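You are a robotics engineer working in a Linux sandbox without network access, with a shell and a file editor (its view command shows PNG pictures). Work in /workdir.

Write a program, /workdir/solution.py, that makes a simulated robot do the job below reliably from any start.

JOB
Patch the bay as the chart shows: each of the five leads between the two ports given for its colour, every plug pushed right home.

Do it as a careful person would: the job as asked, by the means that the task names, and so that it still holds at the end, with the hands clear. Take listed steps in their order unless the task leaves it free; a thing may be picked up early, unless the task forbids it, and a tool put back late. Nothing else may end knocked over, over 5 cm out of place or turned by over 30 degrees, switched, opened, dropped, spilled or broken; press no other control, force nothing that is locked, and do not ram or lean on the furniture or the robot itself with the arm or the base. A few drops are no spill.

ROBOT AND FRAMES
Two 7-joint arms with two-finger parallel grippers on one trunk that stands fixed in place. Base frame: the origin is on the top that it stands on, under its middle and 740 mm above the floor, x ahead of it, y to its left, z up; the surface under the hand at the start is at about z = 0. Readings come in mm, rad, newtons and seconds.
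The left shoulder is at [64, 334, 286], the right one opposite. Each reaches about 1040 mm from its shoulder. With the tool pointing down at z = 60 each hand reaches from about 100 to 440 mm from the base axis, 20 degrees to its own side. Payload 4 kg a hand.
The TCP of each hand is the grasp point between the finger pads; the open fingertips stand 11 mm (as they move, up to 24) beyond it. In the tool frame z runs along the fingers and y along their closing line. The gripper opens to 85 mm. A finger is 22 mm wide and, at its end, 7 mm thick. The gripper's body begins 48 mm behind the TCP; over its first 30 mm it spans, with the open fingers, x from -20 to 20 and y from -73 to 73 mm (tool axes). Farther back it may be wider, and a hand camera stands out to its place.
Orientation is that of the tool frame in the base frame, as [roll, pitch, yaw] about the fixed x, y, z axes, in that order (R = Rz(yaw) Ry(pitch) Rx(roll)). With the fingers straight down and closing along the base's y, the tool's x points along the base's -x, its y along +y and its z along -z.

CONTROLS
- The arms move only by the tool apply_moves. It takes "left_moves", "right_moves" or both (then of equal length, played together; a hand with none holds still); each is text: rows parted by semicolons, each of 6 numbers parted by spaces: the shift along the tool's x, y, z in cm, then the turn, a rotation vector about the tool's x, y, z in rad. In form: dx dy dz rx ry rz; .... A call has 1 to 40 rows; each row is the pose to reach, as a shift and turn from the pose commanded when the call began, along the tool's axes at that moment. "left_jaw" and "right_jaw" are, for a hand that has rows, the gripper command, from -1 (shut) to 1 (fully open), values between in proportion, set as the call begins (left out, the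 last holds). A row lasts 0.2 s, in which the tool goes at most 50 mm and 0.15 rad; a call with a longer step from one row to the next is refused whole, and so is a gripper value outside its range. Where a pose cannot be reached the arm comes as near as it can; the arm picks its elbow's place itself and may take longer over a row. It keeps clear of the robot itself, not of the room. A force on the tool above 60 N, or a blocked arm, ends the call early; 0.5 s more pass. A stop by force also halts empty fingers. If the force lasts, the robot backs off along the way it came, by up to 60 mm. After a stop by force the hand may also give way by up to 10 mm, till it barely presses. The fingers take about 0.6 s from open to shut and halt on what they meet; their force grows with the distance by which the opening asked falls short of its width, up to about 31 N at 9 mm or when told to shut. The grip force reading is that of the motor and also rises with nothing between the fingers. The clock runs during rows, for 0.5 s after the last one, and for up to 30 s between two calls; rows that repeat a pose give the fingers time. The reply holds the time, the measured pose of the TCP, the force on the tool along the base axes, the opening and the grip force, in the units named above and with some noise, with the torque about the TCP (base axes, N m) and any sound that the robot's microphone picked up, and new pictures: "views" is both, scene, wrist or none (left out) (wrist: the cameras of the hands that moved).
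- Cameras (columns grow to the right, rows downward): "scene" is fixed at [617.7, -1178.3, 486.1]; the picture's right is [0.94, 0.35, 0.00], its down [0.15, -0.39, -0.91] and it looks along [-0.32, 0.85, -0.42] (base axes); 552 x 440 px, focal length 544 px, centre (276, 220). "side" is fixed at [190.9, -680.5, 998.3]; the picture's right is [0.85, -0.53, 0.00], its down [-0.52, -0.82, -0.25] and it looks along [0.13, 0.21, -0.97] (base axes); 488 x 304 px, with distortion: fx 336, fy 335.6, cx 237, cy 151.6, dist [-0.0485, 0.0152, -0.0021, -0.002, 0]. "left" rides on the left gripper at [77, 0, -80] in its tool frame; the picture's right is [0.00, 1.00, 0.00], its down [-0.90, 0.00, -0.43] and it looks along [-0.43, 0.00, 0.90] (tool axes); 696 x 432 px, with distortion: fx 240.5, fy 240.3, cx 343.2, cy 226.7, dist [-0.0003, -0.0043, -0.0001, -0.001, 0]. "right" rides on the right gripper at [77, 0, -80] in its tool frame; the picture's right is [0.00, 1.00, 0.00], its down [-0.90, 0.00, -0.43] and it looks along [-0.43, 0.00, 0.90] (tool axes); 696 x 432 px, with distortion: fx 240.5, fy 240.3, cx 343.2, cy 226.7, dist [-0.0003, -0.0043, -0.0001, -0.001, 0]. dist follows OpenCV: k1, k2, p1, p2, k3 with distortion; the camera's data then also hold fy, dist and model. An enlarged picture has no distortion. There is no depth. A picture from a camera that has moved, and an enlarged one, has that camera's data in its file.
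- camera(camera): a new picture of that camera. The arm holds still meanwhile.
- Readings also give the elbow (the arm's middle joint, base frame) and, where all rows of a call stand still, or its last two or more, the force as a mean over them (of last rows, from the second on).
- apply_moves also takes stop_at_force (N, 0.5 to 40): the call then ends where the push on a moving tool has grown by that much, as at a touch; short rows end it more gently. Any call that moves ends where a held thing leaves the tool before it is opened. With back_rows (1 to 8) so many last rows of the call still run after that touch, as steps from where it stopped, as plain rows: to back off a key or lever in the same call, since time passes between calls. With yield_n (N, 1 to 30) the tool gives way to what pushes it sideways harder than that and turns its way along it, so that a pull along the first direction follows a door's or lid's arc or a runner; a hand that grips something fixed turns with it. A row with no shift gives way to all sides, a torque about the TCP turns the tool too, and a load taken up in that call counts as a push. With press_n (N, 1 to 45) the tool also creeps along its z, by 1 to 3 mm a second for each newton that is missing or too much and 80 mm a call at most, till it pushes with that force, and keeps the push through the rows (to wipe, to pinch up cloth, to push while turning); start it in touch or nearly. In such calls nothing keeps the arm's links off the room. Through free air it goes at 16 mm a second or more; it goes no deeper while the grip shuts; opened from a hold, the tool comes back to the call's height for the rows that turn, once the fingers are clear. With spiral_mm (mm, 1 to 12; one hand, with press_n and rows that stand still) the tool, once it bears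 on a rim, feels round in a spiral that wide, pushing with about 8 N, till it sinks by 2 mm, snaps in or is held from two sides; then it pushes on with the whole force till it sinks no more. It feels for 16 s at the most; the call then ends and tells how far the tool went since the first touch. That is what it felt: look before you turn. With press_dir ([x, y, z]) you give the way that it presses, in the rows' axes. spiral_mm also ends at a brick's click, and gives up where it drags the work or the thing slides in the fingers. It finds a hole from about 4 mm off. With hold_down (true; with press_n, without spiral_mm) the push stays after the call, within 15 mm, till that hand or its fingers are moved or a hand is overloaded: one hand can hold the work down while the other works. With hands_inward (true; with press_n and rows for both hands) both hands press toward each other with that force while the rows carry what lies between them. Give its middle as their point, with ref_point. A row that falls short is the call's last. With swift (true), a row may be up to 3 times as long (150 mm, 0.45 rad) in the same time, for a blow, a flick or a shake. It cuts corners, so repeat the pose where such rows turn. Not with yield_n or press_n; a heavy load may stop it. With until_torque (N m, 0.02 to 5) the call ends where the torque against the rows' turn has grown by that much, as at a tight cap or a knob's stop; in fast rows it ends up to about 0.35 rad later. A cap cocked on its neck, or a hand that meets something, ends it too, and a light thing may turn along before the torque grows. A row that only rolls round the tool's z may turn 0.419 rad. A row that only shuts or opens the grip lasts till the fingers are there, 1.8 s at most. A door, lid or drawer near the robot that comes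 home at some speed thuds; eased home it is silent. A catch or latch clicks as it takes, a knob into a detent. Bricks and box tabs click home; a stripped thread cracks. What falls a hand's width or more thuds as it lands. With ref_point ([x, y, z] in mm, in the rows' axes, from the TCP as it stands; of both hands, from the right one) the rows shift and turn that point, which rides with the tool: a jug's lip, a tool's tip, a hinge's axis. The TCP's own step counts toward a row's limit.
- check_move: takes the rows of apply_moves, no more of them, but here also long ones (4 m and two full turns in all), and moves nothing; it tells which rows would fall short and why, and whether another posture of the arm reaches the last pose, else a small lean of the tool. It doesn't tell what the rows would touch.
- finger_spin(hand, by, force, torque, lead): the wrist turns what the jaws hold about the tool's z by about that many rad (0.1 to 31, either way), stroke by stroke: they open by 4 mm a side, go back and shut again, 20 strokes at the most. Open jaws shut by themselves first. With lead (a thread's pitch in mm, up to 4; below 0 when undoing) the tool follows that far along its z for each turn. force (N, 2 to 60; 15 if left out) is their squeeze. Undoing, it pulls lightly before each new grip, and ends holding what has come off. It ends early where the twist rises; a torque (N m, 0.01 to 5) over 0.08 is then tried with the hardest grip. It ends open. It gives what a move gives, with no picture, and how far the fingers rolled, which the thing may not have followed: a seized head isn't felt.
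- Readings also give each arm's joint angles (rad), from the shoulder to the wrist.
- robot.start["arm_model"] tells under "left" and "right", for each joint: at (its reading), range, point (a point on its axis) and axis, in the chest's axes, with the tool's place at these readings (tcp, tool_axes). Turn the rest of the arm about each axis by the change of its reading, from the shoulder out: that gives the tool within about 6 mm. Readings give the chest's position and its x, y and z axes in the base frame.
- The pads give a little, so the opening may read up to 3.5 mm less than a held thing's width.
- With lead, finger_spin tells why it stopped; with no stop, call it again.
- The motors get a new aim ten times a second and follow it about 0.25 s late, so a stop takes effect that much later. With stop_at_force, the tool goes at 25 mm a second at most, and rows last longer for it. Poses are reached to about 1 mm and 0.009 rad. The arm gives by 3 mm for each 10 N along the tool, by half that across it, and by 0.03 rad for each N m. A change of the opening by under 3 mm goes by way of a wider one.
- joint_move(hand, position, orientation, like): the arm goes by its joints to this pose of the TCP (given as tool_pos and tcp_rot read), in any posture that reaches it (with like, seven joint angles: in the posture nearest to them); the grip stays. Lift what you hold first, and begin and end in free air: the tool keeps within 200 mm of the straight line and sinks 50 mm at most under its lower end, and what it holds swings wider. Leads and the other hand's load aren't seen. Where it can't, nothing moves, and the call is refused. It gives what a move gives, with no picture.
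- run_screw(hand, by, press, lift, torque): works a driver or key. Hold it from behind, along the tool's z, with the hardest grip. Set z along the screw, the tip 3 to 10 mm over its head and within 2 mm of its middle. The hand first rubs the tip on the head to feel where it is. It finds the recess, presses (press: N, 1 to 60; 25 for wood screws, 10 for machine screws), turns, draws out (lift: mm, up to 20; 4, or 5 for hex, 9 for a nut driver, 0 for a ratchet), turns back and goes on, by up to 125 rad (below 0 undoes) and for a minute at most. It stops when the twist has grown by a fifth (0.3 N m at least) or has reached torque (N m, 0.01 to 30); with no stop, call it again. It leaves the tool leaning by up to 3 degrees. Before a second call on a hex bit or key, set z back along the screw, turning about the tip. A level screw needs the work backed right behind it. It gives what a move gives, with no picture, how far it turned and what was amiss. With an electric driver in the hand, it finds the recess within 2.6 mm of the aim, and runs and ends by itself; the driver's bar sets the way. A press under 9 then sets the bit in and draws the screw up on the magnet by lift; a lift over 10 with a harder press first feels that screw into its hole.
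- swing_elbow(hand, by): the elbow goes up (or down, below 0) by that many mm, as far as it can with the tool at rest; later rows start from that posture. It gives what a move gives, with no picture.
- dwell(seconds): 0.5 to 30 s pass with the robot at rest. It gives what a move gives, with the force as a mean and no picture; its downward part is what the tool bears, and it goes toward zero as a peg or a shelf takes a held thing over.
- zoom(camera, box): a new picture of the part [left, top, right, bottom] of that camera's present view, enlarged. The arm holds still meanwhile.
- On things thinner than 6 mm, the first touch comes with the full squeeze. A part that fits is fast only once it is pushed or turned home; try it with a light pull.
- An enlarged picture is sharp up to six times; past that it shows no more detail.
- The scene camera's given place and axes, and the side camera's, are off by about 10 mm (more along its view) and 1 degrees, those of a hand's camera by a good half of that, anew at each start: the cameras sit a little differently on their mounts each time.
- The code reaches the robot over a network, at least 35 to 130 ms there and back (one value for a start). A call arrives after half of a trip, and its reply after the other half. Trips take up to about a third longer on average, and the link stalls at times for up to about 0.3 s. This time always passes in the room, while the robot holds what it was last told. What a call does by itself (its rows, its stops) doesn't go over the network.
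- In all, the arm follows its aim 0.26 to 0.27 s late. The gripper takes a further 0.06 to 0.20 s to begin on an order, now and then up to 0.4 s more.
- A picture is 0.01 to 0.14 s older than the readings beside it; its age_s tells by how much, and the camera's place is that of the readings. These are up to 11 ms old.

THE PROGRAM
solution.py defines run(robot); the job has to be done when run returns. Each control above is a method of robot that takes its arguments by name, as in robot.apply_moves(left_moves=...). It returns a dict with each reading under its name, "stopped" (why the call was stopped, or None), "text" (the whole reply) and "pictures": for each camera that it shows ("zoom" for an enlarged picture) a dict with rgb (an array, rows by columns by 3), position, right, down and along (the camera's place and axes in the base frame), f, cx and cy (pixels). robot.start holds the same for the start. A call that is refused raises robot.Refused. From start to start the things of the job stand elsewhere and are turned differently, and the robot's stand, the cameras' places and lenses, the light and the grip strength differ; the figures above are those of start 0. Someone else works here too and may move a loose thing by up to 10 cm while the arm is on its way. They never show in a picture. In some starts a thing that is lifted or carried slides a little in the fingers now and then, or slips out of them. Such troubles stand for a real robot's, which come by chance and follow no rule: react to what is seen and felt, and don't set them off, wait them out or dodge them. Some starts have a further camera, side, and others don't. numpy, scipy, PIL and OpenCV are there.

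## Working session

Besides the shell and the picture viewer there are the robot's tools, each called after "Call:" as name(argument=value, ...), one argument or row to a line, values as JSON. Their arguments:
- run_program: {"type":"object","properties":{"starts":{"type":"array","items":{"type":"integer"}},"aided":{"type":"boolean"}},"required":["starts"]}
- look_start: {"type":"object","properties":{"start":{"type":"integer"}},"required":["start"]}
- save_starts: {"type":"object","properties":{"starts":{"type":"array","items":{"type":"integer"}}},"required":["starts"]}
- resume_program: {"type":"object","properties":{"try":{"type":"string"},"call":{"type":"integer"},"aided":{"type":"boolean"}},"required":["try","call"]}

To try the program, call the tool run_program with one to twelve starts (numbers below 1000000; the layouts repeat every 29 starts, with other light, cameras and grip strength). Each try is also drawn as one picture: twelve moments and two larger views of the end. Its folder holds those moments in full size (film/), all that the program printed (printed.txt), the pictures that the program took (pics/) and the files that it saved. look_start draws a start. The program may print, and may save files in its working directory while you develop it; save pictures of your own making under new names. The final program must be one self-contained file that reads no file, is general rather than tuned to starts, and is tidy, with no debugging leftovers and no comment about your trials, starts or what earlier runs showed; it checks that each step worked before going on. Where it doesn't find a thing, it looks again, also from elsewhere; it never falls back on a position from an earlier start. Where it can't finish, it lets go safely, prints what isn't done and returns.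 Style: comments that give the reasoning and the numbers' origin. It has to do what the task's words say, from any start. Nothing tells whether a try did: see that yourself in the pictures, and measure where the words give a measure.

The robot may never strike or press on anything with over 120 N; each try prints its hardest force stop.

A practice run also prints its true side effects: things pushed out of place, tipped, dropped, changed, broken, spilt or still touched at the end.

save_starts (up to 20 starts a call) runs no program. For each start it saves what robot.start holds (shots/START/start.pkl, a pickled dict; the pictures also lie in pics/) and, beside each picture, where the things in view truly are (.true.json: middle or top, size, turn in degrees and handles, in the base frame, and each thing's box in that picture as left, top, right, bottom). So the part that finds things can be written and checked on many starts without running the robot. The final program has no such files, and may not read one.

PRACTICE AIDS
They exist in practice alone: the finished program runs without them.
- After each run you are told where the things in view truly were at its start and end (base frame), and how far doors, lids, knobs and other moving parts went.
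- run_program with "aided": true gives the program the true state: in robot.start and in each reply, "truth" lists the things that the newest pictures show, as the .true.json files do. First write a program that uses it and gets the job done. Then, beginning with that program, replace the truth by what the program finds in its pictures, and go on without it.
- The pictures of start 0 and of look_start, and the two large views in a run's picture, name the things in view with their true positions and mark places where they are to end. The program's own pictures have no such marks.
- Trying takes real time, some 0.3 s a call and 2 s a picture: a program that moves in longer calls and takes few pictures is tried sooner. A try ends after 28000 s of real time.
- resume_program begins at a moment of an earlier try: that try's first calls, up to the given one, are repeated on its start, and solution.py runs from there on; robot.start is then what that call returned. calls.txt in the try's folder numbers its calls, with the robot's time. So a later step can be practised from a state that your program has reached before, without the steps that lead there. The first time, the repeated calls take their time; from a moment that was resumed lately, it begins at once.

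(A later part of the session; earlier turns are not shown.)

Call:
run_program(
  starts=[59,60,67,68,70,80,83,86],
)

```text
start 59: the program ran to its end; ended at 741 s after 318 calls; force stops 0; side effects: none; picture: runs/010_start59/film.png
truly, at the start (base frame, mm): red patch lead middle [195.0, -394.0, 3.0]; red plug middle [309.0, -334.0, 7.0], turned -72.0 degrees; red plug middle [323.0, -378.0, 7.0], turned -72.0 degrees; yellow patch lead middle [447.0, -717.0, 3.0]; yellow plug middle [478.0, -592.0, 7.0], turned -24.0 degrees; yellow plug middle [520.0, -611.0, 7.0], turned -24.0 degrees; green patch lead middle [143.0, -398.0, 5.0]; green plug middle [212.0, -288.0, 7.0], turned -40.0 degrees; green plug middle [247.0, -323.0, 7.0], turned -48.0 degrees; blue patch lead middle [401.0, -591.0, 3.0]; blue plug middle [463.0, -478.0, 7.0], turned -39.0 degrees; blue plug middle [499.0, -507.0, 7.0], turned -39.0 degrees; purple patch lead middle [324.0, -524.0, 3.0]; purple plug middle [402.0, -421.0, 7.0], turned -47.0 degrees; purple plug middle [433.0, -455.0, 7.0], turned -47.0 degrees; patch bay middle [484.0, -315.0, 44.0], turned -46.0 degrees
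truly, at the end (base frame, mm): red patch lead middle [317.0, -375.0, 24.0]; red plug middle [294.0, -208.0, 40.0], turned -45.0 degrees; red plug middle [483.0, -402.0, 40.0], turned -46.0 degrees; yellow patch lead middle [306.0, -386.0, 25.0]; yellow plug middle [319.0, -235.0, 40.0], turned -46.0 degrees; yellow plug middle [457.0, -376.0, 40.0], turned -46.0 degrees; green patch lead middle [366.0, -426.0, 28.0]; green plug middle [345.0, -261.0, 40.0], turned -45.0 degrees; green plug middle [534.0, -455.0, 40.0], turned -46.0 degrees; blue patch lead middle [359.0, -439.0, 21.0]; blue plug middle [371.0, -288.0, 40.0], turned -46.0 degrees; blue plug middle [508.0, -429.0, 40.0], turned -46.0 degrees; purple patch lead middle [409.0, -491.0, 20.0]; purple plug middle [423.0, -341.0, 40.0], turned -45.0 degrees; purple plug middle [560.0, -482.0, 40.0], turned -46.0 degrees; patch bay middle [484.0, -315.0, 44.0], turned -46.0 degrees
the hand does not hold the blue plug by its barrel | towing a green plug into the open | towing a green plug into the open | towing a yellow plug into the open | towing a yellow plug into the open | done: all ten plugs are home

start 60: the program ran to its end; ended at 835 s after 363 calls; force stops 0; side effects: none; picture: runs/010_start60/film.png
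truly, at the start (base frame, mm): red patch lead middle [252.0, -501.0, 4.0]; red plug middle [291.0, -378.0, 7.0], turned -29.0 degrees; red plug middle [331.0, -399.0, 7.0], turned -28.0 degrees; yellow patch lead middle [503.0, -688.0, 3.0]; yellow plug middle [504.0, -559.0, 7.0], turned -11.0 degrees; yellow plug middle [549.0, -567.0, 7.0], turned -11.0 degrees; green patch lead middle [146.0, -419.0, 3.0]; green plug middle [227.0, -319.0, 7.0], turned -49.0 degrees; green plug middle [257.0, -353.0, 7.0], turned -49.0 degrees; blue patch lead middle [369.0, -592.0, 3.0]; blue plug middle [435.0, -481.0, 7.0], turned -41.0 degrees; blue plug middle [470.0, -511.0, 7.0], turned -41.0 degrees; purple patch lead middle [283.0, -510.0, 5.0]; purple plug middle [383.0, -416.0, 7.0], turned -56.0 degrees; purple plug middle [400.0, -473.0, 7.0], turned -56.0 degrees; patch chart middle [641.0, -217.0, 166.0], turned -45.0 degrees
truly, at the end (base frame, mm): red patch lead middle [307.0, -366.0, 20.0]; red plug middle [286.0, -199.0, 40.0], turned -47.0 degrees; red plug middle [469.0, -399.0, 40.0], turned -48.0 degrees; yellow patch lead middle [293.0, -377.0, 24.0]; yellow plug middle [311.0, -226.0, 40.0], turned -47.0 degrees; yellow plug middle [444.0, -371.0, 40.0], turned -48.0 degrees; green patch lead middle [354.0, -422.0, 27.0]; green plug middle [336.0, -254.0, 40.0], turned -47.0 degrees; green plug middle [518.0, -454.0, 40.0], turned -48.0 degrees; blue patch lead middle [354.0, -433.0, 23.0]; blue plug middle [361.0, -281.0, 40.0], turned -47.0 degrees; blue plug middle [494.0, -426.0, 40.0], turned -48.0 degrees; purple patch lead middle [385.0, -474.0, 22.0]; purple plug middle [411.0, -335.0, 40.0], turned -47.0 degrees; purple plug middle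 [544.0, -481.0, 40.0], turned -48.0 degrees; patch bay middle [474.0, -311.0, 44.0], turned -47.0 degrees
the fingers missed the plug in port 8 | the fingers missed the plug in port 8 | the plug is not in port 8 | towing a blue plug into the open | the bay has moved | the fingers came down on something | towing a blue plug into the open | done: all ten plugs are home

start 67: the program ran to its end; ended at 599 s after 227 calls; force stops 0; side effects: none; picture: runs/010_start67/film.png
truly, at the start (base frame, mm): red patch lead middle [252.0, -425.0, 3.0]; red plug middle [310.0, -310.0, 7.0], turned -37.0 degrees; red plug middle [347.0, -338.0, 7.0], turned -37.0 degrees; yellow patch lead middle [429.0, -689.0, 3.0]; yellow plug middle [501.0, -581.0, 7.0], turned -44.0 degrees; yellow plug middle [534.0, -613.0, 7.0], turned -44.0 degrees; green patch lead middle [189.0, -384.0, 3.0]; green plug middle [204.0, -256.0, 7.0], turned -17.0 degrees; green plug middle [248.0, -269.0, 7.0], turned -17.0 degrees; blue patch lead middle [348.0, -583.0, 6.0]; blue plug middle [447.0, -504.0, 7.0], turned 132.0 degrees; blue plug middle [467.0, -555.0, 7.0], turned 96.0 degrees; purple patch lead middle [309.0, -482.0, 3.0]; purple plug middle [399.0, -388.0, 7.0], turned -53.0 degrees; purple plug middle [425.0, -427.0, 7.0], turned -54.0 degrees; patch chart middle [664.0, -222.0, 166.0], turned -49.0 degrees
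truly, at the end (base frame, mm): red patch lead middle [337.0, -391.0, 22.0]; red plug middle [314.0, -224.0, 40.0], turned -46.0 degrees; red plug middle [501.0, -420.0, 40.0], turned -47.0 degrees; yellow patch lead middle [323.0, -400.0, 22.0]; yellow plug middle [340.0, -250.0, 40.0], turned -46.0 degrees; yellow plug middle [476.0, -393.0, 40.0], turned -47.0 degrees; green patch lead middle [385.0, -445.0, 29.0]; green plug middle [365.0, -277.0, 40.0], turned -46.0 degrees; green plug middle [551.0, -474.0, 40.0], turned -47.0 degrees; blue patch lead middle [391.0, -443.0, 26.0]; blue plug middle [391.0, -304.0, 40.0], turned 134.0 degrees; blue plug middle [527.0, -446.0, 40.0], turned 133.0 degrees; purple patch lead middle [424.0, -506.0, 22.0]; purple plug middle [441.0, -358.0, 40.0], turned -46.0 degrees; purple plug middle [578.0, -500.0, 40.0], turned -47.0 degrees; patch bay middle [504.0, -332.0, 44.0], turned -46.0 degrees
towing a green plug into the open | done: all ten plugs are home

start 68: the program ran to its end; ended at 1131 s after 479 calls; force stops 0; side effects: none; picture: runs/010_start68/film.png
truly, at the start (base frame, mm): red patch lead middle [195.0, -448.0, 6.0]; red plug middle [227.0, -332.0, 7.0], turned 170.0 degrees; red plug middle [270.0, -343.0, 7.0], turned 143.0 degrees; yellow patch lead middle [414.0, -601.0, 3.0]; yellow plug middle [516.0, -521.0, 7.0], turned -62.0 degrees; yellow plug middle [537.0, -562.0, 7.0], turned -62.0 degrees; green patch lead middle [156.0, -178.0, 3.0]; green plug middle [238.0, -79.0, 7.0], turned -50.0 degrees; green plug middle [268.0, -114.0, 7.0], turned -50.0 degrees; blue patch lead middle [327.0, -566.0, 3.0]; blue plug middle [388.0, -452.0, 7.0], turned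 -38.0 degrees; blue plug middle [424.0, -480.0, 7.0], turned -38.0 degrees; purple patch lead middle [251.0, -504.0, 3.0]; purple plug middle [332.0, -404.0, 7.0], turned -45.0 degrees; purple plug middle [357.0, -433.0, 7.0], turned -48.0 degrees; patch chart middle [588.0, -123.0, 166.0], turned -45.0 degrees
truly, at the end (base frame, mm): red patch lead middle [304.0, -364.0, 35.0]; red plug middle [274.0, -200.0, 40.0], turned -44.0 degrees; red plug middle [469.0, -388.0, 40.0], turned 136.0 degrees; yellow patch lead middle [206.0, -338.0, 16.0]; yellow plug middle [300.0, -226.0, 40.0], turned -44.0 degrees; yellow plug middle [338.0, -390.0, 8.0], turned -99.0 degrees; green patch lead middle [356.0, -413.0, 23.0]; green plug middle [521.0, -440.0, 40.0], turned -45.0 degrees; green plug middle [328.0, -252.0, 40.0], turned 90.0 degrees; blue patch lead middle [349.0, -431.0, 23.0]; blue plug middle [354.0, -277.0, 40.0], turned -44.0 degrees; blue plug middle [496.0, -414.0, 40.0], turned -44.0 degrees; purple patch lead middle [384.0, -445.0, 26.0]; purple plug middle [407.0, -329.0, 40.0], turned -44.0 degrees; purple plug middle [549.0, -465.0, 40.0], turned -44.0 degrees; patch bay middle [468.0, -301.0, 44.0], turned -44.0 degrees
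 it was seen | the yellow plug is not where it was seen | the yellow plug is not where it was seen | the yellow plug is not where it was seen | the yellow plug is not where it was seen | the yellow plug is not where it was seen | the yellow plug is not where it was seen | the yellow plug is not where it was seen | there is no way to get hold of a yellow plug | there is no way to get hold of a yellow plug | the yellow plug is not where it was seen | not done: the yellow plug is not home in port 7

start 70: the program ran to its end; ended at 813 s after 338 calls; force stops 0; side effects: none; picture: runs/010_start70/film.png
truly, at the start (base frame, mm): red patch lead middle [296.0, -459.0, 8.0]; red plug middle [347.0, -342.0, 7.0], turned 160.0 degrees; red plug middle [383.0, -373.0, 7.0], turned 129.0 degrees; yellow patch lead middle [423.0, -606.0, 3.0]; yellow plug middle [534.0, -543.0, 7.0], turned -72.0 degrees; yellow plug middle [551.0, -586.0, 7.0], turned -72.0 degrees; green patch lead middle [203.0, -429.0, 3.0]; green plug middle [216.0, -300.0, 7.0], turned -14.0 degrees; green plug middle [255.0, -314.0, 7.0], turned -15.0 degrees; blue patch lead middle [330.0, -598.0, 4.0]; blue plug middle [408.0, -493.0, 7.0], turned -46.0 degrees; blue plug middle [434.0, -526.0, 7.0], turned -46.0 degrees; purple patch lead middle [315.0, -488.0, 3.0]; purple plug middle [398.0, -389.0, 7.0], turned -50.0 degrees; purple plug middle [428.0, -424.0, 7.0], turned -50.0 degrees; patch chart middle [653.0, -207.0, 166.0], turned -44.0 degrees
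truly, at the end (base frame, mm): red patch lead middle [359.0, -391.0, 29.0]; red plug middle [332.0, -233.0, 40.0], turned 134.0 degrees; red plug middle [517.0, -431.0, 40.0], turned 133.0 degrees; yellow patch lead middle [340.0, -411.0, 29.0]; yellow plug middle [357.0, -260.0, 40.0], turned -47.0 degrees; yellow plug middle [492.0, -404.0, 40.0], turned -47.0 degrees; green patch lead middle [402.0, -454.0, 26.0]; green plug middle [382.0, -288.0, 40.0], turned -46.0 degrees; green plug middle [568.0, -484.0, 40.0], turned -47.0 degrees; blue patch lead middle [391.0, -464.0, 23.0]; blue plug middle [408.0, -314.0, 40.0], turned -47.0 degrees; blue plug middle [543.0, -457.0, 40.0], turned -47.0 degrees; purple patch lead middle [437.0, -512.0, 24.0]; purple plug middle [459.0, -368.0, 40.0], turned -46.0 degrees; purple plug middle [593.0, -512.0, 40.0], turned -47.0 degrees; patch bay middle [521.0, -343.0, 44.0], turned -47.0 degrees
there is no way to get hold of a yellow plug | there is no way to get hold of a yellow plug | there is no way to get hold of a yellow plug | there is no way to get hold of a yellow plug | towing a blue plug into the open | the cord caught on something | the bay has moved | towing a yellow plug into the open | done: all ten plugs are home

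start 80: the program ran to its end; ended at 602 s after 256 calls; force stops 0; side effects: none; picture: runs/010_start80/film.png
truly, at the start (base frame, mm): red patch lead middle [268.0, -491.0, 5.0]; red plug middle [294.0, -369.0, 7.0], turned -22.0 degrees; red plug middle [325.0, -374.0, 7.0], turned -19.0 degrees; yellow patch lead middle [449.0, -714.0, 3.0]; yellow plug middle [476.0, -588.0, 7.0], turned -22.0 degrees; yellow plug middle [518.0, -605.0, 7.0], turned -22.0 degrees; green patch lead middle [201.0, -367.0, 3.0]; green plug middle [221.0, -240.0, 7.0], turned -19.0 degrees; green plug middle [264.0, -255.0, 7.0], turned -19.0 degrees; blue patch lead middle [339.0, -584.0, 3.0]; blue plug middle [416.0, -481.0, 7.0], turned -47.0 degrees; blue plug middle [447.0, -514.0, 7.0], turned -47.0 degrees; purple patch lead middle [314.0, -508.0, 3.0]; purple plug middle [390.0, -398.0, 7.0], turned -43.0 degrees; purple plug middle [414.0, -436.0, 7.0], turned -39.0 degrees; patch bay middle [506.0, -333.0, 44.0], turned -45.0 degrees
truly, at the end (base frame, mm): red patch lead middle [340.0, -396.0, 25.0]; red plug middle [313.0, -230.0, 40.0], turned -44.0 degrees; red plug middle [506.0, -420.0, 40.0], turned -45.0 degrees; yellow patch lead middle [329.0, -407.0, 23.0]; yellow plug middle [340.0, -256.0, 40.0], turned -44.0 degrees; yellow plug middle [480.0, -394.0, 40.0], turned -45.0 degrees; green patch lead middle [392.0, -449.0, 29.0]; green plug middle [365.0, -282.0, 40.0], turned -44.0 degrees; green plug middle [559.0, -472.0, 40.0], turned -45.0 degrees; blue patch lead middle [395.0, -467.0, 22.0]; blue plug middle [392.0, -308.0, 40.0], turned -44.0 degrees; blue plug middle [533.0, -446.0, 40.0], turned -44.0 degrees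; purple patch lead middle [429.0, -498.0, 22.0]; purple plug middle [445.0, -359.0, 40.0], turned -45.0 degrees; purple plug middle [585.0, -498.0, 40.0], turned -45.0 degrees; patch bay middle [506.0, -332.0, 44.0], turned -45.0 degrees
towing a green plug into the open | done: all ten plugs are home

start 83: the program ran to its end; ended at 958 s after 597 calls; force stops 0; side effects: none; picture: runs/010_start83/film.png
truly, at the start (base frame, mm): red patch lead middle [232.0, -435.0, 3.0]; red plug middle [316.0, -337.0, 7.0], turned -51.0 degrees; red plug middle [345.0, -372.0, 7.0], turned -51.0 degrees; yellow patch lead middle [399.0, -625.0, 5.0]; yellow plug middle [508.0, -571.0, 7.0], turned -74.0 degrees; yellow plug middle [523.0, -581.0, 7.0], turned -66.0 degrees; green patch lead middle [152.0, -422.0, 3.0]; green plug middle [211.0, -307.0, 7.0], turned -37.0 degrees; green plug middle [248.0, -335.0, 7.0], turned -37.0 degrees; blue patch lead middle [389.0, -604.0, 4.0]; blue plug middle [468.0, -499.0, 7.0], turned -46.0 degrees; blue plug middle [473.0, -517.0, 7.0], turned -30.0 degrees; purple patch lead middle [343.0, -541.0, 3.0]; purple plug middle [386.0, -419.0, 7.0], turned -30.0 degrees; purple plug middle [426.0, -442.0, 7.0], turned -30.0 degrees; patch bay middle [522.0, -325.0, 44.0], turned -43.0 degrees
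truly, at the end (base frame, mm): red patch lead middle [358.0, -392.0, 22.0]; red plug middle [327.0, -227.0, 40.0], turned -43.0 degrees; red plug middle [524.0, -412.0, 40.0], turned -44.0 degrees; yellow patch lead middle [364.0, -431.0, 32.0]; yellow plug middle [325.0, -560.0, 7.0], turned -180.0 degrees; yellow plug middle [497.0, -387.0, 40.0], turned -43.0 degrees; green patch lead middle [411.0, -443.0, 26.0]; green plug middle [381.0, -277.0, 40.0], turned -43.0 degrees; green plug middle [578.0, -462.0, 40.0], turned -44.0 degrees; blue patch lead middle [326.0, -441.0, 14.0]; blue plug middle [407.0, -302.0, 40.0], turned -43.0 degrees; blue plug middle [444.0, -557.0, 7.0], turned -129.0 degrees; purple patch lead middle [454.0, -504.0, 24.0]; purple plug middle [461.0, -353.0, 40.0], turned -43.0 degrees; purple plug middle [605.0, -488.0, 40.0], turned -44.0 degrees; patch bay middle [522.0, -325.0, 44.0], turned -43.0 degrees
here is no way to get hold of a yellow plug | there is no way to get hold of a yellow plug | there is no way to get hold of a yellow plug | there is no way to get hold of a yellow plug | the arm fell short of a pose | the arm fell short of a pose | the arm fell short of a pose | the arm fell short of a pose | there is no way to get hold of a yellow plug | there is no way to get hold of a yellow plug | not done: the yellow plug is not home in port 2 | not done: the blue plug is not home in port 9

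start 86: the program ran to its end; ended at 648 s after 257 calls; force stops 0; side effects: none; picture: runs/010_start86/film.png
truly, at the start (base frame, mm): red patch lead middle [285.0, -488.0, 3.0]; red plug middle [350.0, -372.0, 7.0], turned -38.0 degrees; red plug middle [377.0, -404.0, 7.0], turned -37.0 degrees; yellow patch lead middle [549.0, -706.0, 3.0]; yellow plug middle [609.0, -592.0, 7.0], turned -38.0 degrees; yellow plug middle [645.0, -620.0, 7.0], turned -38.0 degrees; green patch lead middle [237.0, -423.0, 3.0]; green plug middle [292.0, -307.0, 7.0], turned -36.0 degrees; green plug middle [329.0, -334.0, 7.0], turned -36.0 degrees; blue patch lead middle [363.0, -619.0, 3.0]; blue plug middle [449.0, -523.0, 7.0], turned -52.0 degrees; blue plug middle [478.0, -560.0, 7.0], turned -52.0 degrees; purple patch lead middle [330.0, -513.0, 7.0]; purple plug middle [405.0, -417.0, 7.0], turned 145.0 degrees; purple plug middle [436.0, -441.0, 7.0], turned 121.0 degrees; patch bay middle [549.0, -358.0, 44.0], turned -44.0 degrees
truly, at the end (base frame, mm): red patch lead middle [383.0, -423.0, 25.0]; red plug middle [355.0, -258.0, 40.0], turned -44.0 degrees; red plug middle [550.0, -446.0, 40.0], turned -44.0 degrees; yellow patch lead middle [382.0, -442.0, 25.0]; yellow plug middle [382.0, -284.0, 40.0], turned -43.0 degrees; yellow plug middle [523.0, -420.0, 40.0], turned -44.0 degrees; green patch lead middle [438.0, -475.0, 22.0]; green plug middle [408.0, -309.0, 40.0], turned -44.0 degrees; green plug middle [603.0, -497.0, 40.0], turned -45.0 degrees; blue patch lead middle [423.0, -475.0, 22.0]; blue plug middle [435.0, -335.0, 40.0], turned -44.0 degrees; blue plug middle [577.0, -471.0, 40.0], turned -44.0 degrees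; purple patch lead middle [493.0, -517.0, 25.0]; purple plug middle [488.0, -386.0, 40.0], turned 137.0 degrees; purple plug middle [630.0, -522.0, 40.0], turned 135.0 degrees; patch bay middle [549.0, -358.0, 44.0], turned -44.0 degrees
towing a red plug into the open | done: all ten plugs are home
```

```bash
cd /workdir; grep -h '^PUSHED' runs/010_*/log.txt | awk '{print $3,$NF}' | sort | uniq -c; grep '^PUSHED' runs/010_*/log.txt | grep -v HOME | sed 's/runs.010_//;s/.log.txt//' ; grep -h 'push/press' runs/010_*/log.txt | sed 's/.*j7 [-0-9.]* //; s/row [0-9]* ://' | sort | uniq -c | cut -c1-200; echo; grep -E '^(>>|EXAMINE|GRIP|MAP.*look|CHOOSE)' runs/010_start68/log.txt | grep -v chart | cut -c1-190 | sed 's/array//g' | tail -n +38 | head -42
```

```text
     77 True HOME
     32 True nosnap
start59:PUSHED 8 True tip [ 0.1 12.5  1.8] nosnap
start59:PUSHED 10 True tip [-0.5 18.3 -1.9] nosnap
start59:PUSHED 3 True tip [-0.3 21.2 -3. ] nosnap
start59:PUSHED 7 True tip [ 0.6 17.6  1.5] nosnap
start60:PUSHED 6 True tip [ 0.1 18.3  1.2] nosnap
start60:PUSHED 8 True tip [ 0.8 18.6 -2.2] nosnap
start60:PUSHED 8 True tip [ 0.  21.8 -5.3] nosnap
start60:PUSHED 4 True tip [ 0.  27.4 -3. ] nosnap
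start60:PUSHED 9 True tip [ 0.6 24.6 -2. ] nosnap
start60:PUSHED 10 True tip [-0.2 19.5 -0.9] nosnap
start60:PUSHED 3 True tip [-0.6 18.6  0.4] nosnap
start60:PUSHED 2 True tip [-0.7 23.1 -3.8] nosnap
start60:PUSHED 7 True tip [ 0.2 18.6  0.4] nosnap
start67:PUSHED 7 True tip [-0.1 18.  -0. ] nosnap
start68:PUSHED 4 True tip [-0.1 26.1 -2.9] nosnap
start68:PUSHED 8 True tip [ 0.  19.2 -0.1] nosnap
start68:PUSHED 3 True tip [ 0.1 19.7 -4.5] nosnap
start70:PUSHED 11 True tip [-0.1 18.9 -2.1] nosnap
start70:PUSHED 6 True tip [ 0.4 27.9 -4. ] nosnap
start70:PUSHED 10 True tip [ 0.1 27.6 -4.4] nosnap
start70:PUSHED 4 True tip [ 0.8 25.3 -3.7] nosnap
start70:PUSHED 9 True tip [ 0.1 15.3  1.4] nosnap
start70:PUSHED 2 True tip [ 0.1 25.1 -2.3] nosnap
start70:PUSHED 7 True tip [-0.  17.5  0.7] nosnap
start80:PUSHED 4 True tip [ 0.6 25.3 -2.3] nosnap
start80:PUSHED 11 True tip [-0.4 22.9  0.3] nosnap
start80:PUSHED 6 True tip [-0.3 23.1 -3.7] nosnap
start83:PUSHED 10 True tip [-0.  21.8 -0.9] nosnap
start83:PUSHED 3 True tip [-0.  18.4  0.6] nosnap
start86:PUSHED 4 True tip [ 0.5 21.1 -4. ] nosnap
start86:PUSHED 3 True tip [ 0.1 18.3 -0.1] nosnap
start86:PUSHED 8 True tip [-0.1 23.7 -3.8] nosnap
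      5  
     84  it sank and bears again, or is held from two sides 
     77  it sank and bears again, or is held from two sides heard: snap

MAP 28 look 
EXAMINE yellow [189.4 -64.9   7. ] hd -18 pitch -0.00 sc 0.92 path 220
GRIP [181.  -90.5   7.1] hd -18 tilt 0.08 roll 0.00 gap 22.0 draw [([178.6, -97.6,  32.2])]
>> yellow plug put into port 2
CHOOSE [('yellow [-189.8  -49.     7. ] hd 20 pitch 0.00 sc 0.94', 7)] {0: 0, 1: 0, 2: 0, 3: 0, 4: 0}
MAP 32 look 
>> the yellow plug is not where it was seen
CHOOSE [('yellow [-177.5  -92.6    7. ] hd 38 pitch 0.00 sc 0.93', 7)] {0: 0, 1: 1, 2: 0, 3: 0, 4: 0}
MAP 34 look 
EXAMINE yellow [-151.2 -122.     7. ] hd -160 pitch 0.00 sc 0.12 path 220
GRIP none
GRIP none
>> there is no way to get hold of a yellow plug
CHOOSE [('yellow [-189.8  -49.     7. ] hd 20 pitch 0.00 sc 0.96', 7)] {0: 0, 1: 2, 2: 0, 3: 0, 4: 0}
MAP 36 look 
>> the yellow plug is not where it was seen
CHOOSE [('yellow [-189.8  -48.     7. ] hd 20 pitch 0.00 sc 0.93', 7)] {0: 0, 1: 3, 2: 0, 3: 0, 4: 0}
MAP 38 look 
>> the yellow plug is not where it was seen
CHOOSE [('green [-320.4    4.     7. ] hd -178 pitch 0.00 sc 0.96', 10)] {0: 0, 1: 4, 2: 0, 3: 0, 4: 0}
MAP 40 look 
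>> the green plug is not where it was seen
CHOOSE [('green [-318.8   62.     7. ] hd -4 pitch 0.00 sc 1.49', 10)] {0: 0, 1: 4, 2: 1, 3: 0, 4: 0}
MAP 42 look 
EXAMINE green [-318.2   61.8    6.7] hd -6 pitch 0.00 sc 0.92 path 220
GRIP [-321.1   35.     6.6] hd -7 tilt 0.08 roll 0.10 gap 22.0 draw [([-319.9,   27.2,   33.8])]
>> green plug put into port 10
CHOOSE [('green [-184.1  -66.5    7. ] hd 56 pitch 0.00 sc 1.31', 3)] {0: 0, 1: 4, 2: 0, 3: 0, 4: 0}
MAP 46 look 
EXAMINE green [-180.9  -69.5    6.6] hd 58 pitch 0.00 sc 0.72 path 220
GRIP none
GRIP [-130.2 -101.5    6.6] hd 55 tilt 0.20 roll 0.10 gap 13.0 draw [([ -52. , -150.5,   34.6]), ([ -42.1, -116.5,   34.6]), ([ -42.1, -116.5,   28.6])]
>> towing a green plug into the open
CHOOSE [('green [-108.  -113.8    7. ] hd 86 pitch 0.00 sc 1.50', 3)] {0: 0, 1: 4, 2: 1, 3: 0, 4: 0}
MAP 48 look 
EXAMINE green [-106.5 -113.3    6.9] hd 85 pitch 0.00 sc 0.92 path 220
GRIP [ -79.6 -115.7    6.8] hd 85 tilt 0.08 roll 0.00 gap 22.0 draw [([ -62.2, -117.2,   32.2])]
>> green plug put into port 3
CHOOSE [('yellow [  65.5 -109.9    7. ] hd -76 pitch 0.00 sc 1.32', 7)] {0: 0, 1: 4, 2: 0, 3: 0, 4: 0}
MAP 52 look 
EXAMINE yellow [  65.  -111.5    7.4] hd -79 pitch 0.00 sc 0.71 path 172
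GRIP none
```

```bash
cd /workdir; grep -E '^(>>|EXAMINE|GRIP|MAP.*look|   out of)' runs/010_start83/log.txt | grep -v chart | cut -c1-170 | sed 's/array//g' | head -90 | tail -n +20
```

```text
GRIP [  97.8 -233.9    7.1] hd -28 tilt 0.08 roll 0.00 gap 13.0 draw [([  78.2, -270.4,   32.5]), ([  78.2, -270.4,   32.5]), ([  78.2, -270.4,   26.5])]
>> towing a yellow plug into the open
MAP 20 look 
EXAMINE yellow [ 137.3 -160.4    7.2] hd -28 pitch 0.00 sc 0.92 path 220
GRIP none
GRIP [  84.6 -254.6    7.2] hd -30 tilt 0.08 roll 0.00 gap 13.0 draw [([  71.8, -276.6,   32.5]), ([  71.8, -276.6,   32.5]), ([  71.8, -276.6,   26.5])]
>> towing a yellow plug into the open
MAP 22 look 
EXAMINE yellow [ 126.2 -182.4    7.1] hd -30 pitch 0.00 sc 0.92 path 220
GRIP none
GRIP [  79.  -261.3    7.1] hd -31 tilt 0.08 roll 0.00 gap 13.0 draw [([  24.7, -351.7,   32.5]), ([  24.7, -351.7,   32.5]), ([  24.7, -351.7,   26.5])]
>> towing a yellow plug into the open
MAP 24 look 
EXAMINE yellow [  79.3 -273.3    6.9] hd -28 pitch 0.00 sc 0.79 path 220
GRIP none
GRIP none
>> there is no way to get hold of a yellow plug
MAP 26 look 
EXAMINE green [-193.5 -133.2    6.7] hd 6 pitch 0.00 sc 0.92 path 220
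GRIP [-190.9 -160.     6.6] hd 7 tilt -0.29 roll 0.10 gap 22.0 draw [([-188.8, -159.1,   35.2])]
>> green plug put into port 10
MAP 30 look 
EXAMINE green [-150.5 -151.2    6.9] hd 82 pitch 0.00 sc 0.93 path 220
GRIP [-138.6 -152.8    6.9] hd 82 tilt 0.20 roll -0.00 gap 22.0 draw [([-128.8, -154.1,   33.1])]
>> green plug put into port 3
MAP 34 look 
EXAMINE blue [  68.8 -157.4    7. ] hd -18 pitch 0.00 sc 0.67 path 220
GRIP none
MAP 35 look 
EXAMINE blue [  82.4 -162.4    7.1] hd -10 pitch 0.00 sc 0.68 path 220
GRIP none
GRIP [  51.1 -214.7    7. ] hd -15 tilt 0.08 roll 0.00 gap 13.0 draw [([  36. , -270.2,   32.5]), ([   6.1, -251.2,   32.5]), ([   6.1, -251.2,   26.5])]
>> towing a blue plug into the open
MAP 37 look 
EXAMINE blue [  38.8 -184.3    6.8] hd -24 pitch 0.00 sc 0.92 path 220
GRIP [  27.8 -209.     6.7] hd -24 tilt 0.08 roll 0.00 gap 22.0 draw [([   9.7, -249.6,   32.2])]
>> blue plug put into port 4
MAP 41 look 
EXAMINE blue [ 115.8 -167.4    6.7] hd -69 pitch 0.00 sc 0.61 path 164
GRIP none
GRIP none
>> there is no way to get hold of a blue plug
MAP 43 look 
EXAMINE blue [ 115.7 -167.3    6.7] hd -69 pitch 0.00 sc 0.61 path 168
GRIP none
GRIP none
>> there is no way to get hold of a blue plug
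MAP 45 look 
EXAMINE blue [ 115.6 -167.4    6.7] hd -69 pitch 0.00 sc 0.63 path 168
GRIP none
GRIP none
>> there is no way to get hold of a blue plug
MAP 47 look 
EXAMINE blue [ 115.7 -167.3    6.7] hd -69 pitch -0.00 sc 0.63 path 160
GRIP none
GRIP none
>> there is no way to get hold of a blue plug
MAP 49 look 
EXAMINE blue [ 115.7 -167.3    6.7] hd -69 pitch 0.00 sc 0.61 path 164
GRIP none
GRIP none
>> there is no way to get hold of a blue plug
MAP 51 look 
EXAMINE blue [ 115.6 -167.4    6.7] hd -69 pitch 0.00 sc 0.63 path 164
GRIP none
GRIP none
>> there is no way to get hold of a blue plug
MAP 53 look 
EXAMINE blue [ 115.7 -167.1    6.7] hd -69 pitch 0.00 sc 0.61 path 168
GRIP none
GRIP none
```

```bash
cd /workdir; cat > dev/sh.py <<'E'
import sys,cv2,numpy as np
ims=[cv2.imread('/workdir/runs/%s.jpg'%a)[40:, 60:790] for a in sys.argv[1:]]
for im,a in zip(ims,sys.argv[1:]): cv2.putText(im,a,(5,15),0,0.5,(255,255,255),1)
if len(ims)%2: ims.append(ims[0]*0)
cv2.imwrite('/workdir/pics/a.png',np.vstack([np.hstack(ims[i:i+2]) for i in range(0,len(ims),2)]))
E
grep -E '^(>>|EXAMINE|GRIP|MAP.*look|   out of)' runs/010_start68/log.txt | grep -v chart | cut -c1-170 | sed 's/array//g' | grep -A14 'MAP 52'; python dev/sh.py 010_start68/s031 010_start68/s051 010_start83/s023 010_start83/s040
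```

```text
MAP 52 look 
EXAMINE yellow [  65.  -111.5    7.4] hd -79 pitch 0.00 sc 0.71 path 172
GRIP none
GRIP [  -1.6 -125.     7.4] hd 105 tilt 0.08 roll -0.00 gap 13.0 draw [([ -69.7, -143.8,   32.5]), ([ -69.7, -143.8,   32.5]), ([ -69.7, -143.8,   26.5])]
>> towing a yellow plug into the open
MAP 54 look 
EXAMINE yellow [ 26.9 -82.6   7.3] hd -59 pitch -0.00 sc 0.67 path 220
GRIP none
GRIP [-106.2 -188.5    7.3] hd 142 tilt 0.34 roll 0.00 gap 13.0 draw [([-116.6, -201.7,   34. ]), ([-116.6, -201.7,   34. ]), ([-116.6, -201.7,   28. ])]
>> towing a yellow plug into the open
MAP 56 look 
EXAMINE yellow [  6.4 -93.1   7.4] hd -53 pitch 0.00 sc 0.72 path 220
GRIP none
GRIP [-108.3 -184.7    7.4] hd 133 tilt 0.34 roll -0.00 gap 13.0 draw [([-120.6, -196.2,   34. ]), ([-120.6, -196.2,   34. ]), ([-120.6, -196.2,   28. ])]
>> towing a yellow plug into the open
```

View /workdir/pics/a.png

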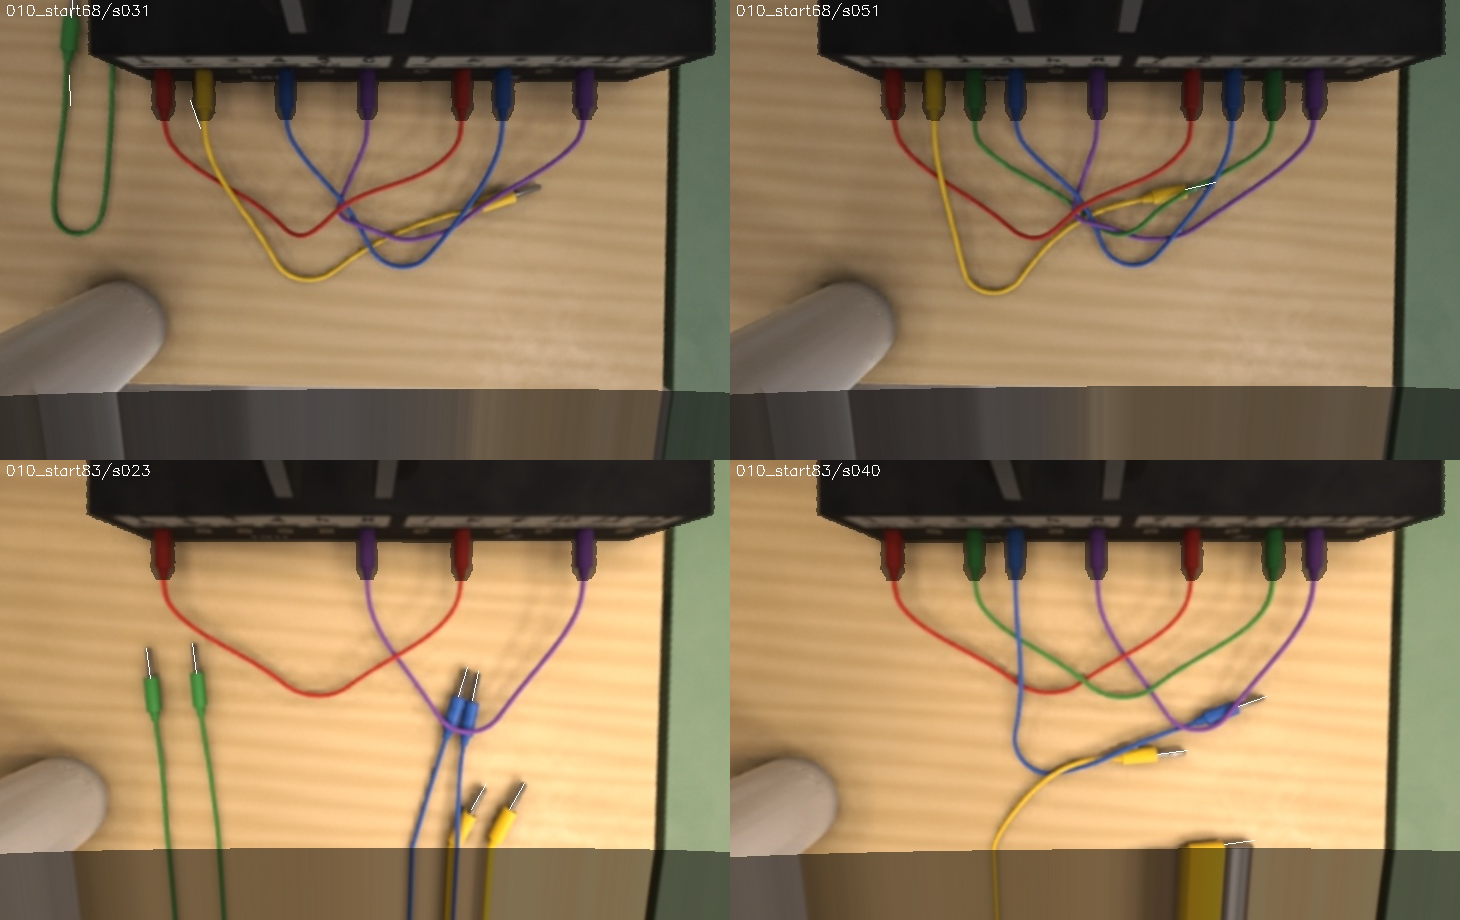

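```bash
cd /workdir; f=runs/010_start60/log.txt; n=$(grep -n 'fingers missed' $f | head -1 | cut -d: -f1); sed -n "$((n-22)),$((n+20))p" $f | cut -c1-170| sed 's/array//g'; echo; n=$(grep -n 'bay has moved' $f | head -1 | cut -d: -f1); sed -n "$((n-3)),$((n+20))p" $f | cut -c1-170| sed 's/array//g'; grep -E '^(CAL|SIGHT)' $f
```

```text
HELD 15 [-33.8   0.3  24.9] pitch -0.154 yaw 0.010 sc 0.75 tip [-101.7  -24.     3. ]
   214s next_plug/carry at [ 60.  -77.6  96.4] F [-0.8 -0.1 -0.4] gap 13.8 j7 -1.58  
   216s next_plug/carry at [ 60.8 -77.7  58.6] F [ 0.6 -1.1 -0.1] gap 13.8 j7 -1.50  
HELD 16 [-33.6   0.2  24.8] pitch -0.177 yaw 0.013 sc 0.79 tip [ 61.  -10.7  38.7]
   217s aim/aim at [ 61.2 -70.8  58.5] F [-0.2 -0.9  0.1] gap 13.8 j7 -1.49  
AIM bay shift [ 0.  -0.5  0. ] nuts [[62.0, 40.0, 93.0]]
PUSH 8 depth -3.3 room 50
   226s push/press at [ 60.2 -47.6  60.5] F [ 0.3 -1.3 -0.2] gap 13.5 j7 -1.63 row 3 : it sank and bears again, or is held from two sides 
   234s push/press at [ 58.5 -46.7  62.4] F [-0.6 -2.5 -0.4] gap 13.5 j7 -1.73 row 3 : it sank and bears again, or is held from two sides 
PUSHED 8 True tip [ 0.8 18.6 -2.2] nosnap
   235s let_go/set_gap at [ 58.5 -46.7  62.3] F [-0.4 -0.4  0.4] gap 20.5 j7 -1.73  
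   236s plug_in/let_go at [ 58.4 -48.8  84.6] F [-0.5  0.4 -0.2] gap 20.5 j7 -1.76  
   238s let_go/rise at [ 58.9 -47.6 125.2] F [0.6 0.5 0.6] gap 20.5 j7 -1.82  
>> red plug put into port 8
   239s look_from/hover at [ -2.  -57.7 162.3] F [-0.7 -0.8 -0.8] gap 85.2 j7 -1.68  
SIGHT [ 446.3 -344.6  -44. ]
   240s look_down_on/hover at [ 63.4  -2.4 122.9] F [1.  0.1 0.7] gap 85.2 j7 -2.22  
INSPECT 8 red [ 59.2 -24.9  39.9] hd -4 pitch 0.00 sc 0.68 dx -2.3
   243s make_sure/hover at [ 57.8 -62.2 125. ] F [ 0.7  0.3 -0.3] gap 22.2 j7 -1.76  
   246s make_sure at [ 57.1 -54.9  71.7] F [ 0.4 -0.1 -0.1] gap 22.2 j7 -1.71  
   247s make_sure at [ 57.3 -54.2  56.9] F [ 0.6 -0.8  0.3] gap 22.2 j7 -1.69  
   248s make_sure/set_gap at [ 57.2 -54.4  57. ] F [ 0.4 -0.6  0.3] gap 0.1 j7 -1.68  
>> the fingers missed the plug in port 8
   250s let_go/set_gap at [ 57.2 -54.4  56.9] F [ 0.8  0.3 -0.1] gap 8.4 j7 -1.68  
   252s put_down/let_go at [ 57.1 -55.4  79.8] F [ 0.1 -0.4  0. ] gap 8.4 j7 -1.71  
   252s let_go/rise at [ 56.  -56.5 126. ] F [-0.4 -0.1  0. ] gap 8.4 j7 -1.78  
   254s look_down_on/hover at [ 63.    1.3 122.3] F [ 0.4  0.4 -0.6] gap 85.1 j7 -2.23  
INSPECT 8 red [ 59.2 -23.6  39.6] hd -5 pitch -0.00 sc 0.53 dx -2.3
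   256s make_sure/hover at [ 56.7 -56.5 127.1] F [-0.1 -0.6 -0.3] gap 22.5 j7 -1.79  
   259s make_sure at [ 55.  -55.3  73.3] F [ 0.2 -0.8 -0.1] gap 22.5 j7 -1.71  
   260s make_sure at [ 57.7 -51.9  54.8] F [ 0.6 -0.   0.5] gap 22.5 j7 -1.69  
   262s make_sure/set_gap at [ 57.8 -51.8  55. ] F [-0.1 -0.1  0.1] gap 0.3 j7 -1.69  
>> the fingers missed the plug in port 8
   264s let_go/set_gap at [ 57.8 -51.8  55. ] F [-0.6 -0.2  0.2] gap 8.6 j7 -1.69  
   265s put_down/let_go at [ 58.  -54.1  77.7] F [0.9 0.9 0.1] gap 8.6 j7 -1.71  
   266s let_go/rise at [ 58.5 -55.2 124.9] F [-0.1 -0.5  0. ] gap 8.6 j7 -1.77  
   268s look_down_on/hover at [ 61.2   1.4 125.9] F [0.6 0.1 0. ] gap 85.1 j7 -2.24  
INSPECT 8 red [61.5  0.  40. ] hd 0 pitch 0.00 sc 0.00 dx 0.0
   270s look_from/hover at [-42.  -28.7 269.7] F [-0.  -0.7 -0.6] gap 21.6 j7 -2.38  
MAP 17 survey yellow [ 187.  -109.6    7. ] hd 32 pitch 0.00 sc 1.50; yellow [226.  -83.6   7. ] hd 32 pitch 0.00 sc 1.50; green [-130.8 -131.     7. ] hd -4 pitch 0.00 s
   272s look_down_on/hover at [ 64.1  -1.2 127. ] F [-0.9  0.5 -0.3] gap 85.2 j7 -2.22  
INSPECT 8 red [61.5  0.  40. ] hd 0 pitch 0.00 sc 0.00 dx 0.0
>> the plug is not in port 8

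   435s tow/let_go at [   8.1 -167.1   48.7] F [2.  2.4 0. ] gap 10.5 j7 -1.88  
   436s let_go/rise at [  10.4 -166.   123.7] F [ 6.7 12.5 -6.2] gap 10.5 j7 -2.21  
   439s look_from/hover at [-38.2 -30.3 269.7] F [-0.8 -0.5 -0.7] gap 21.7 j7 -2.29  
>> the bay has moved
   440s look_from/hover at [ -0.1 -80.5 300. ] F [ 0.8 -0.3  0. ] gap 21.7 j7 -2.09  
   442s find_bay/hover at [  9.5 -62.6 360.8] F [-0.6 -0.4  0.5] gap 21.7 j7 -2.67  
   445s look_from/hover at [  0.4 -60.1 157.3] F [-0.2 -0.5  0.1] gap 85.3 j7 -1.63  
SIGHT [ 432.4 -348.7  -47.4]
   446s look_from/hover at [-42.  -29.8 271.7] F [-0.1  0.5  0.3] gap 22.5 j7 -2.38  
MAP 28 survey yellow [237.2 -57.1   7. ] hd 35 pitch 0.00 sc 1.50; yellow [204.7 -81.2   7. ] hd 29 pitch 0.00 sc 1.49; green [-162.8 -126.     7. ] hd -1 pitch 0.00 sc 1
CHOOSE [('blue [169.5 -26.5   7. ] hd -43 pitch 0.00 sc 1.38', 9)] {0: 0, 1: 0, 2: 0, 3: 1, 4: 0}
   450s look_down_on/hover at [149.5   2.4 123.5] F [ 0.1 -0.1 -0.1] gap 85.2 j7 -2.03  
MAP 29 look 
EXAMINE blue [170.4 -28.7   7. ] hd -46 pitch 0.00 sc 0.72 path 220
GRIP [146.7 -51.6   7. ] hd -46 tilt 0.34 roll 0.00 gap 22.0 draw [([137.1, -60.7,  33.7])]
   453s close_on/hover at [140.4 -58.7 127.6] F [-0.   0.6 -1.2] gap 21.6 j7 -1.94  
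   458s pick_up/close_on at [142.8 -57.4  49.6] F [-0.9 -0.4  0.3] gap 21.6 j7 -1.48 row 5 : asked 
>> the fingers came down on something
   459s put_down/let_go at [136.3 -63.   71.7] F [-0.6  0.1 -0.2] gap 21.6 j7 -1.64  
   460s let_go/rise at [136.9 -63.7 124.2] F [ 0.6 -0.   0.3] gap 21.6 j7 -1.92  
   462s look_from/hover at [-41.1 -27.3 272.6] F [ 0.5 -0.7 -0.2] gap 21.6 j7 -2.40  
MAP 30 survey yellow [204.7 -81.2   7. ] hd 29 pitch 0.00 sc 1.50; yellow [237.2 -57.1   7. ] hd 35 pitch 0.00 sc 1.50; green [-162.8 -126.     7. ] hd -1 pitch 0.00 sc 1
CHOOSE [('blue [170.5 -26.5   7. ] hd -43 pitch 0.00 sc 1.39', 9)] {0: 0, 1: 0, 2: 0, 3: 2, 4: 0}
   466s look_down_on/hover at [146.   -0.7 122.7] F [-0.8  0.5  0. ] gap 85.2 j7 -2.05  
CAL [ 446.1 -344.6  -44. ] [  2.   -2.5  -0.   -5.  -14.9  -4.3]
SIGHT [ 446.3 -344.3  -43.9]
SIGHT [ 446.2 -344.4  -43.9]
SIGHT [ 446.3 -344.6  -44. ]
SIGHT [ 446.4 -344.3  -44. ]
SIGHT [ 446.2 -344.1  -43.9]
SIGHT [ 432.4 -348.7  -47.4]
SIGHT [ 432.7 -348.6  -47.4]
SIGHT [ 432.7 -348.5  -47.4]
SIGHT [ 432.6 -348.7  -47.4]
```

```bash
cd /workdir; f=runs/010_start59/log.txt; n=$(grep -n 'does not hold' $f | head -1 | cut -d: -f1); sed -n "$((n-10)),$((n+8))p" $f | cut -c1-170| sed 's/array//g'; echo; f=runs/010_start70/log.txt; n=$(grep -n 'cord caught' $f | head -1 | cut -d: -f1); sed -n "$((n-10)),$((n+12))p" $f | cut -c1-170| sed 's/array//g';  grep -E '^(CAL|SIGHT)' $f
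```

```text
MAP 22 look 
EXAMINE blue [159.3 -25.9   6.9] hd -47 pitch 0.00 sc 0.92 path 220
GRIP [135.  -48.2   6.8] hd -47 tilt 0.34 roll -0.00 gap 22.0 draw [([125.2, -57.2,  33.7])]
   280s close_on/hover at [132.3 -54.6 125.1] F [-0.1  0.3 -0.2] gap 22.4 j7 -1.84  
   284s pick_up/close_on at [128.4 -51.9  44.2] F [ 1.1 -0.2  0.2] gap 22.4 j7 -1.39  
   286s pick_up/close_on at [130.4 -54.6  26.5] F [ 0.  -1.1  0.1] gap 22.4 j7 -1.22 row 1 : asked 
   288s pick_up/close_on at [129.  -52.3  26.6] F [0.1 0.5 0.6] gap 14.2 j7 -1.22  
HELD 23 [-31.   -0.3  32. ] pitch -0.332 yaw -0.003 sc 0.65 tip [180.7  -4.8   7.8]
   294s next_plug/carry at [ 98.8 -81.2  93. ] F [ 0.7  0.7 -0.1] gap 14.2 j7 -0.98  
   296s next_plug/carry at [ 98.7 -81.   60.2] F [ 0.8 -0.2  0.2] gap 14.2 j7 -0.88  
>> the hand does not hold the blue plug by its barrel
   301s put_down at [  98.9 -125.    30.8] F [-1.3 -0.4  3.8] gap 14.2 j7 -0.68  
   303s let_go/set_gap at [  99.  -124.8   29.7] F [-0.9  0.7 -0.1] gap 21.3 j7 -0.68  
   304s put_down/let_go at [  98.4 -130.9   49.5] F [-0.7 -0.   0.2] gap 20.6 j7 -0.73  
   305s let_go/rise at [  96.  -131.4  124.6] F [ 0.1 -0.6  0. ] gap 20.6 j7 -0.95  
   307s look_from/hover at [-34.2 -29.5 268.1] F [ 0.1 -0.2 -0.3] gap 21.8 j7 -2.13  
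   308s look_from/hover at [-40.5 -30.3 270.6] F [-0.3 -0.1 -0.1] gap 21.8 j7 -2.14  
MAP 25 survey yellow [ 192.7 -138.2    7. ] hd 22 pitch 0.00 sc 1.50; yellow [ 234.7 -119.2    7. ] hd 22 pitch 0.00 sc 1.50; green [-210.9 -115.2    7. ] hd 10 pitch 0.0
CHOOSE [('blue [121.9 -95.8   7. ] hd -44 pitch 0.00 sc 1.49', 9)] {0: 0, 1: 0, 2: 0, 3: 1, 4: 0}

MAP 41 look 
EXAMINE blue [  85.1 -158.7    6.7] hd -63 pitch 0.00 sc 0.91 path 220
GRIP [  74.4 -164.2    6.7] hd -63 tilt 0.08 roll -0.00 gap 22.0 draw [([  44.6, -179.4,   32.2])]
   556s close_on/hover at [  70.5 -164.5  125.2] F [ 1.1  0.3 -0.7] gap 22.4 j7 -2.19  
   560s pick_up/close_on at [  73.1 -164.2   42.8] F [-0.5  0.4  0.1] gap 22.4 j7 -2.00  
   561s pick_up/close_on at [  72.9 -164.6   24.8] F [0.5 1.3 2.6] gap 22.4 j7 -1.97  
   562s pick_up/close_on at [  72.8 -164.7   25.1] F [0.1 1.1 3. ] gap 14.0 j7 -1.98  
HELD 42 [-12.1  -0.1  18.8] pitch -0.062 yaw -0.012 sc 0.59 tip [ 111.7 -145.3    7.7]
   566s next_plug/carry at [  49.8 -174.2   31.5] F [0.5 3.  0.4] gap 14.0 j7 -1.91 row 3 : asked 
   567s next_plug/carry at [  46.2 -175.6   28.2] F [2.3 4.5 0.1] gap 14.0 j7 -1.88 row 1 : asked 
>> the cord caught on something
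   570s let_go/set_gap at [  46.2 -173.4   28.7] F [0.4 4.8 0.5] gap 20.5 j7 -1.88  
   571s put_down/let_go at [  45.7 -176.4   49.9] F [ 1.2  5.3 -0.5] gap 20.9 j7 -1.95  
   572s let_go/rise at [  43.  -175.   122.1] F [ 1.1 10.5 -5.9] gap 20.9 j7 -2.13  
   575s look_from/hover at [-35.8 -32.  272.1] F [ 0.1 -0.4  0.7] gap 22.3 j7 -2.04  
>> the bay has moved
   577s look_from/hover at [ -1.5 -80.5 300. ] F [0.8 0.3 0.3] gap 22.3 j7 -1.86  
   579s find_bay/hover at [-40.4 -73.7 359.5] F [-0.3 -0.4 -0.2] gap 22.3 j7 -2.60  
   581s look_from/hover at [ -1.4 -79.5 300.3] F [ 0.1  0.3 -1. ] gap 22.3 j7 -1.99  
   583s find_bay/hover at [-170.8   34.5  359.2] F [-0.4 -0.2  0.6] gap 22.3 j7 -2.66  
   585s look_from/hover at [ -0.3 -81.1 301.9] F [ 0.4 -0.3 -0.5] gap 22.3 j7 -1.87  
   588s find_bay/hover at [  22.  -231.1  359.5] F [-0.4  0.1 -0.4] gap 22.3 j7 -2.53  
   591s look_from/hover at [ -0.1 -61.7 160.1] F [ 0.4 -0.8 -0.3] gap 85.1 j7 -1.41  
CAL [ 494.5 -376.9  -43.1] [-5.2  4.9  5.5  0.4  6.7 -5.2]
SIGHT [ 494.6 -376.6  -43.1]
SIGHT [ 494.6 -376.8  -43.1]
SIGHT [ 494.8 -376.5  -43.1]
SIGHT [ 494.9 -376.7  -43.1]
SIGHT [ 494.5 -376.8  -43.1]
SIGHT [ 494.8 -376.4  -43.1]
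SIGHT [ 494.6 -376.6  -43.1]
SIGHT [ 480.7 -380.9  -46.7]
SIGHT [ 480.4 -380.9  -46.7]
SIGHT [ 480.9 -380.7  -46.7]
```

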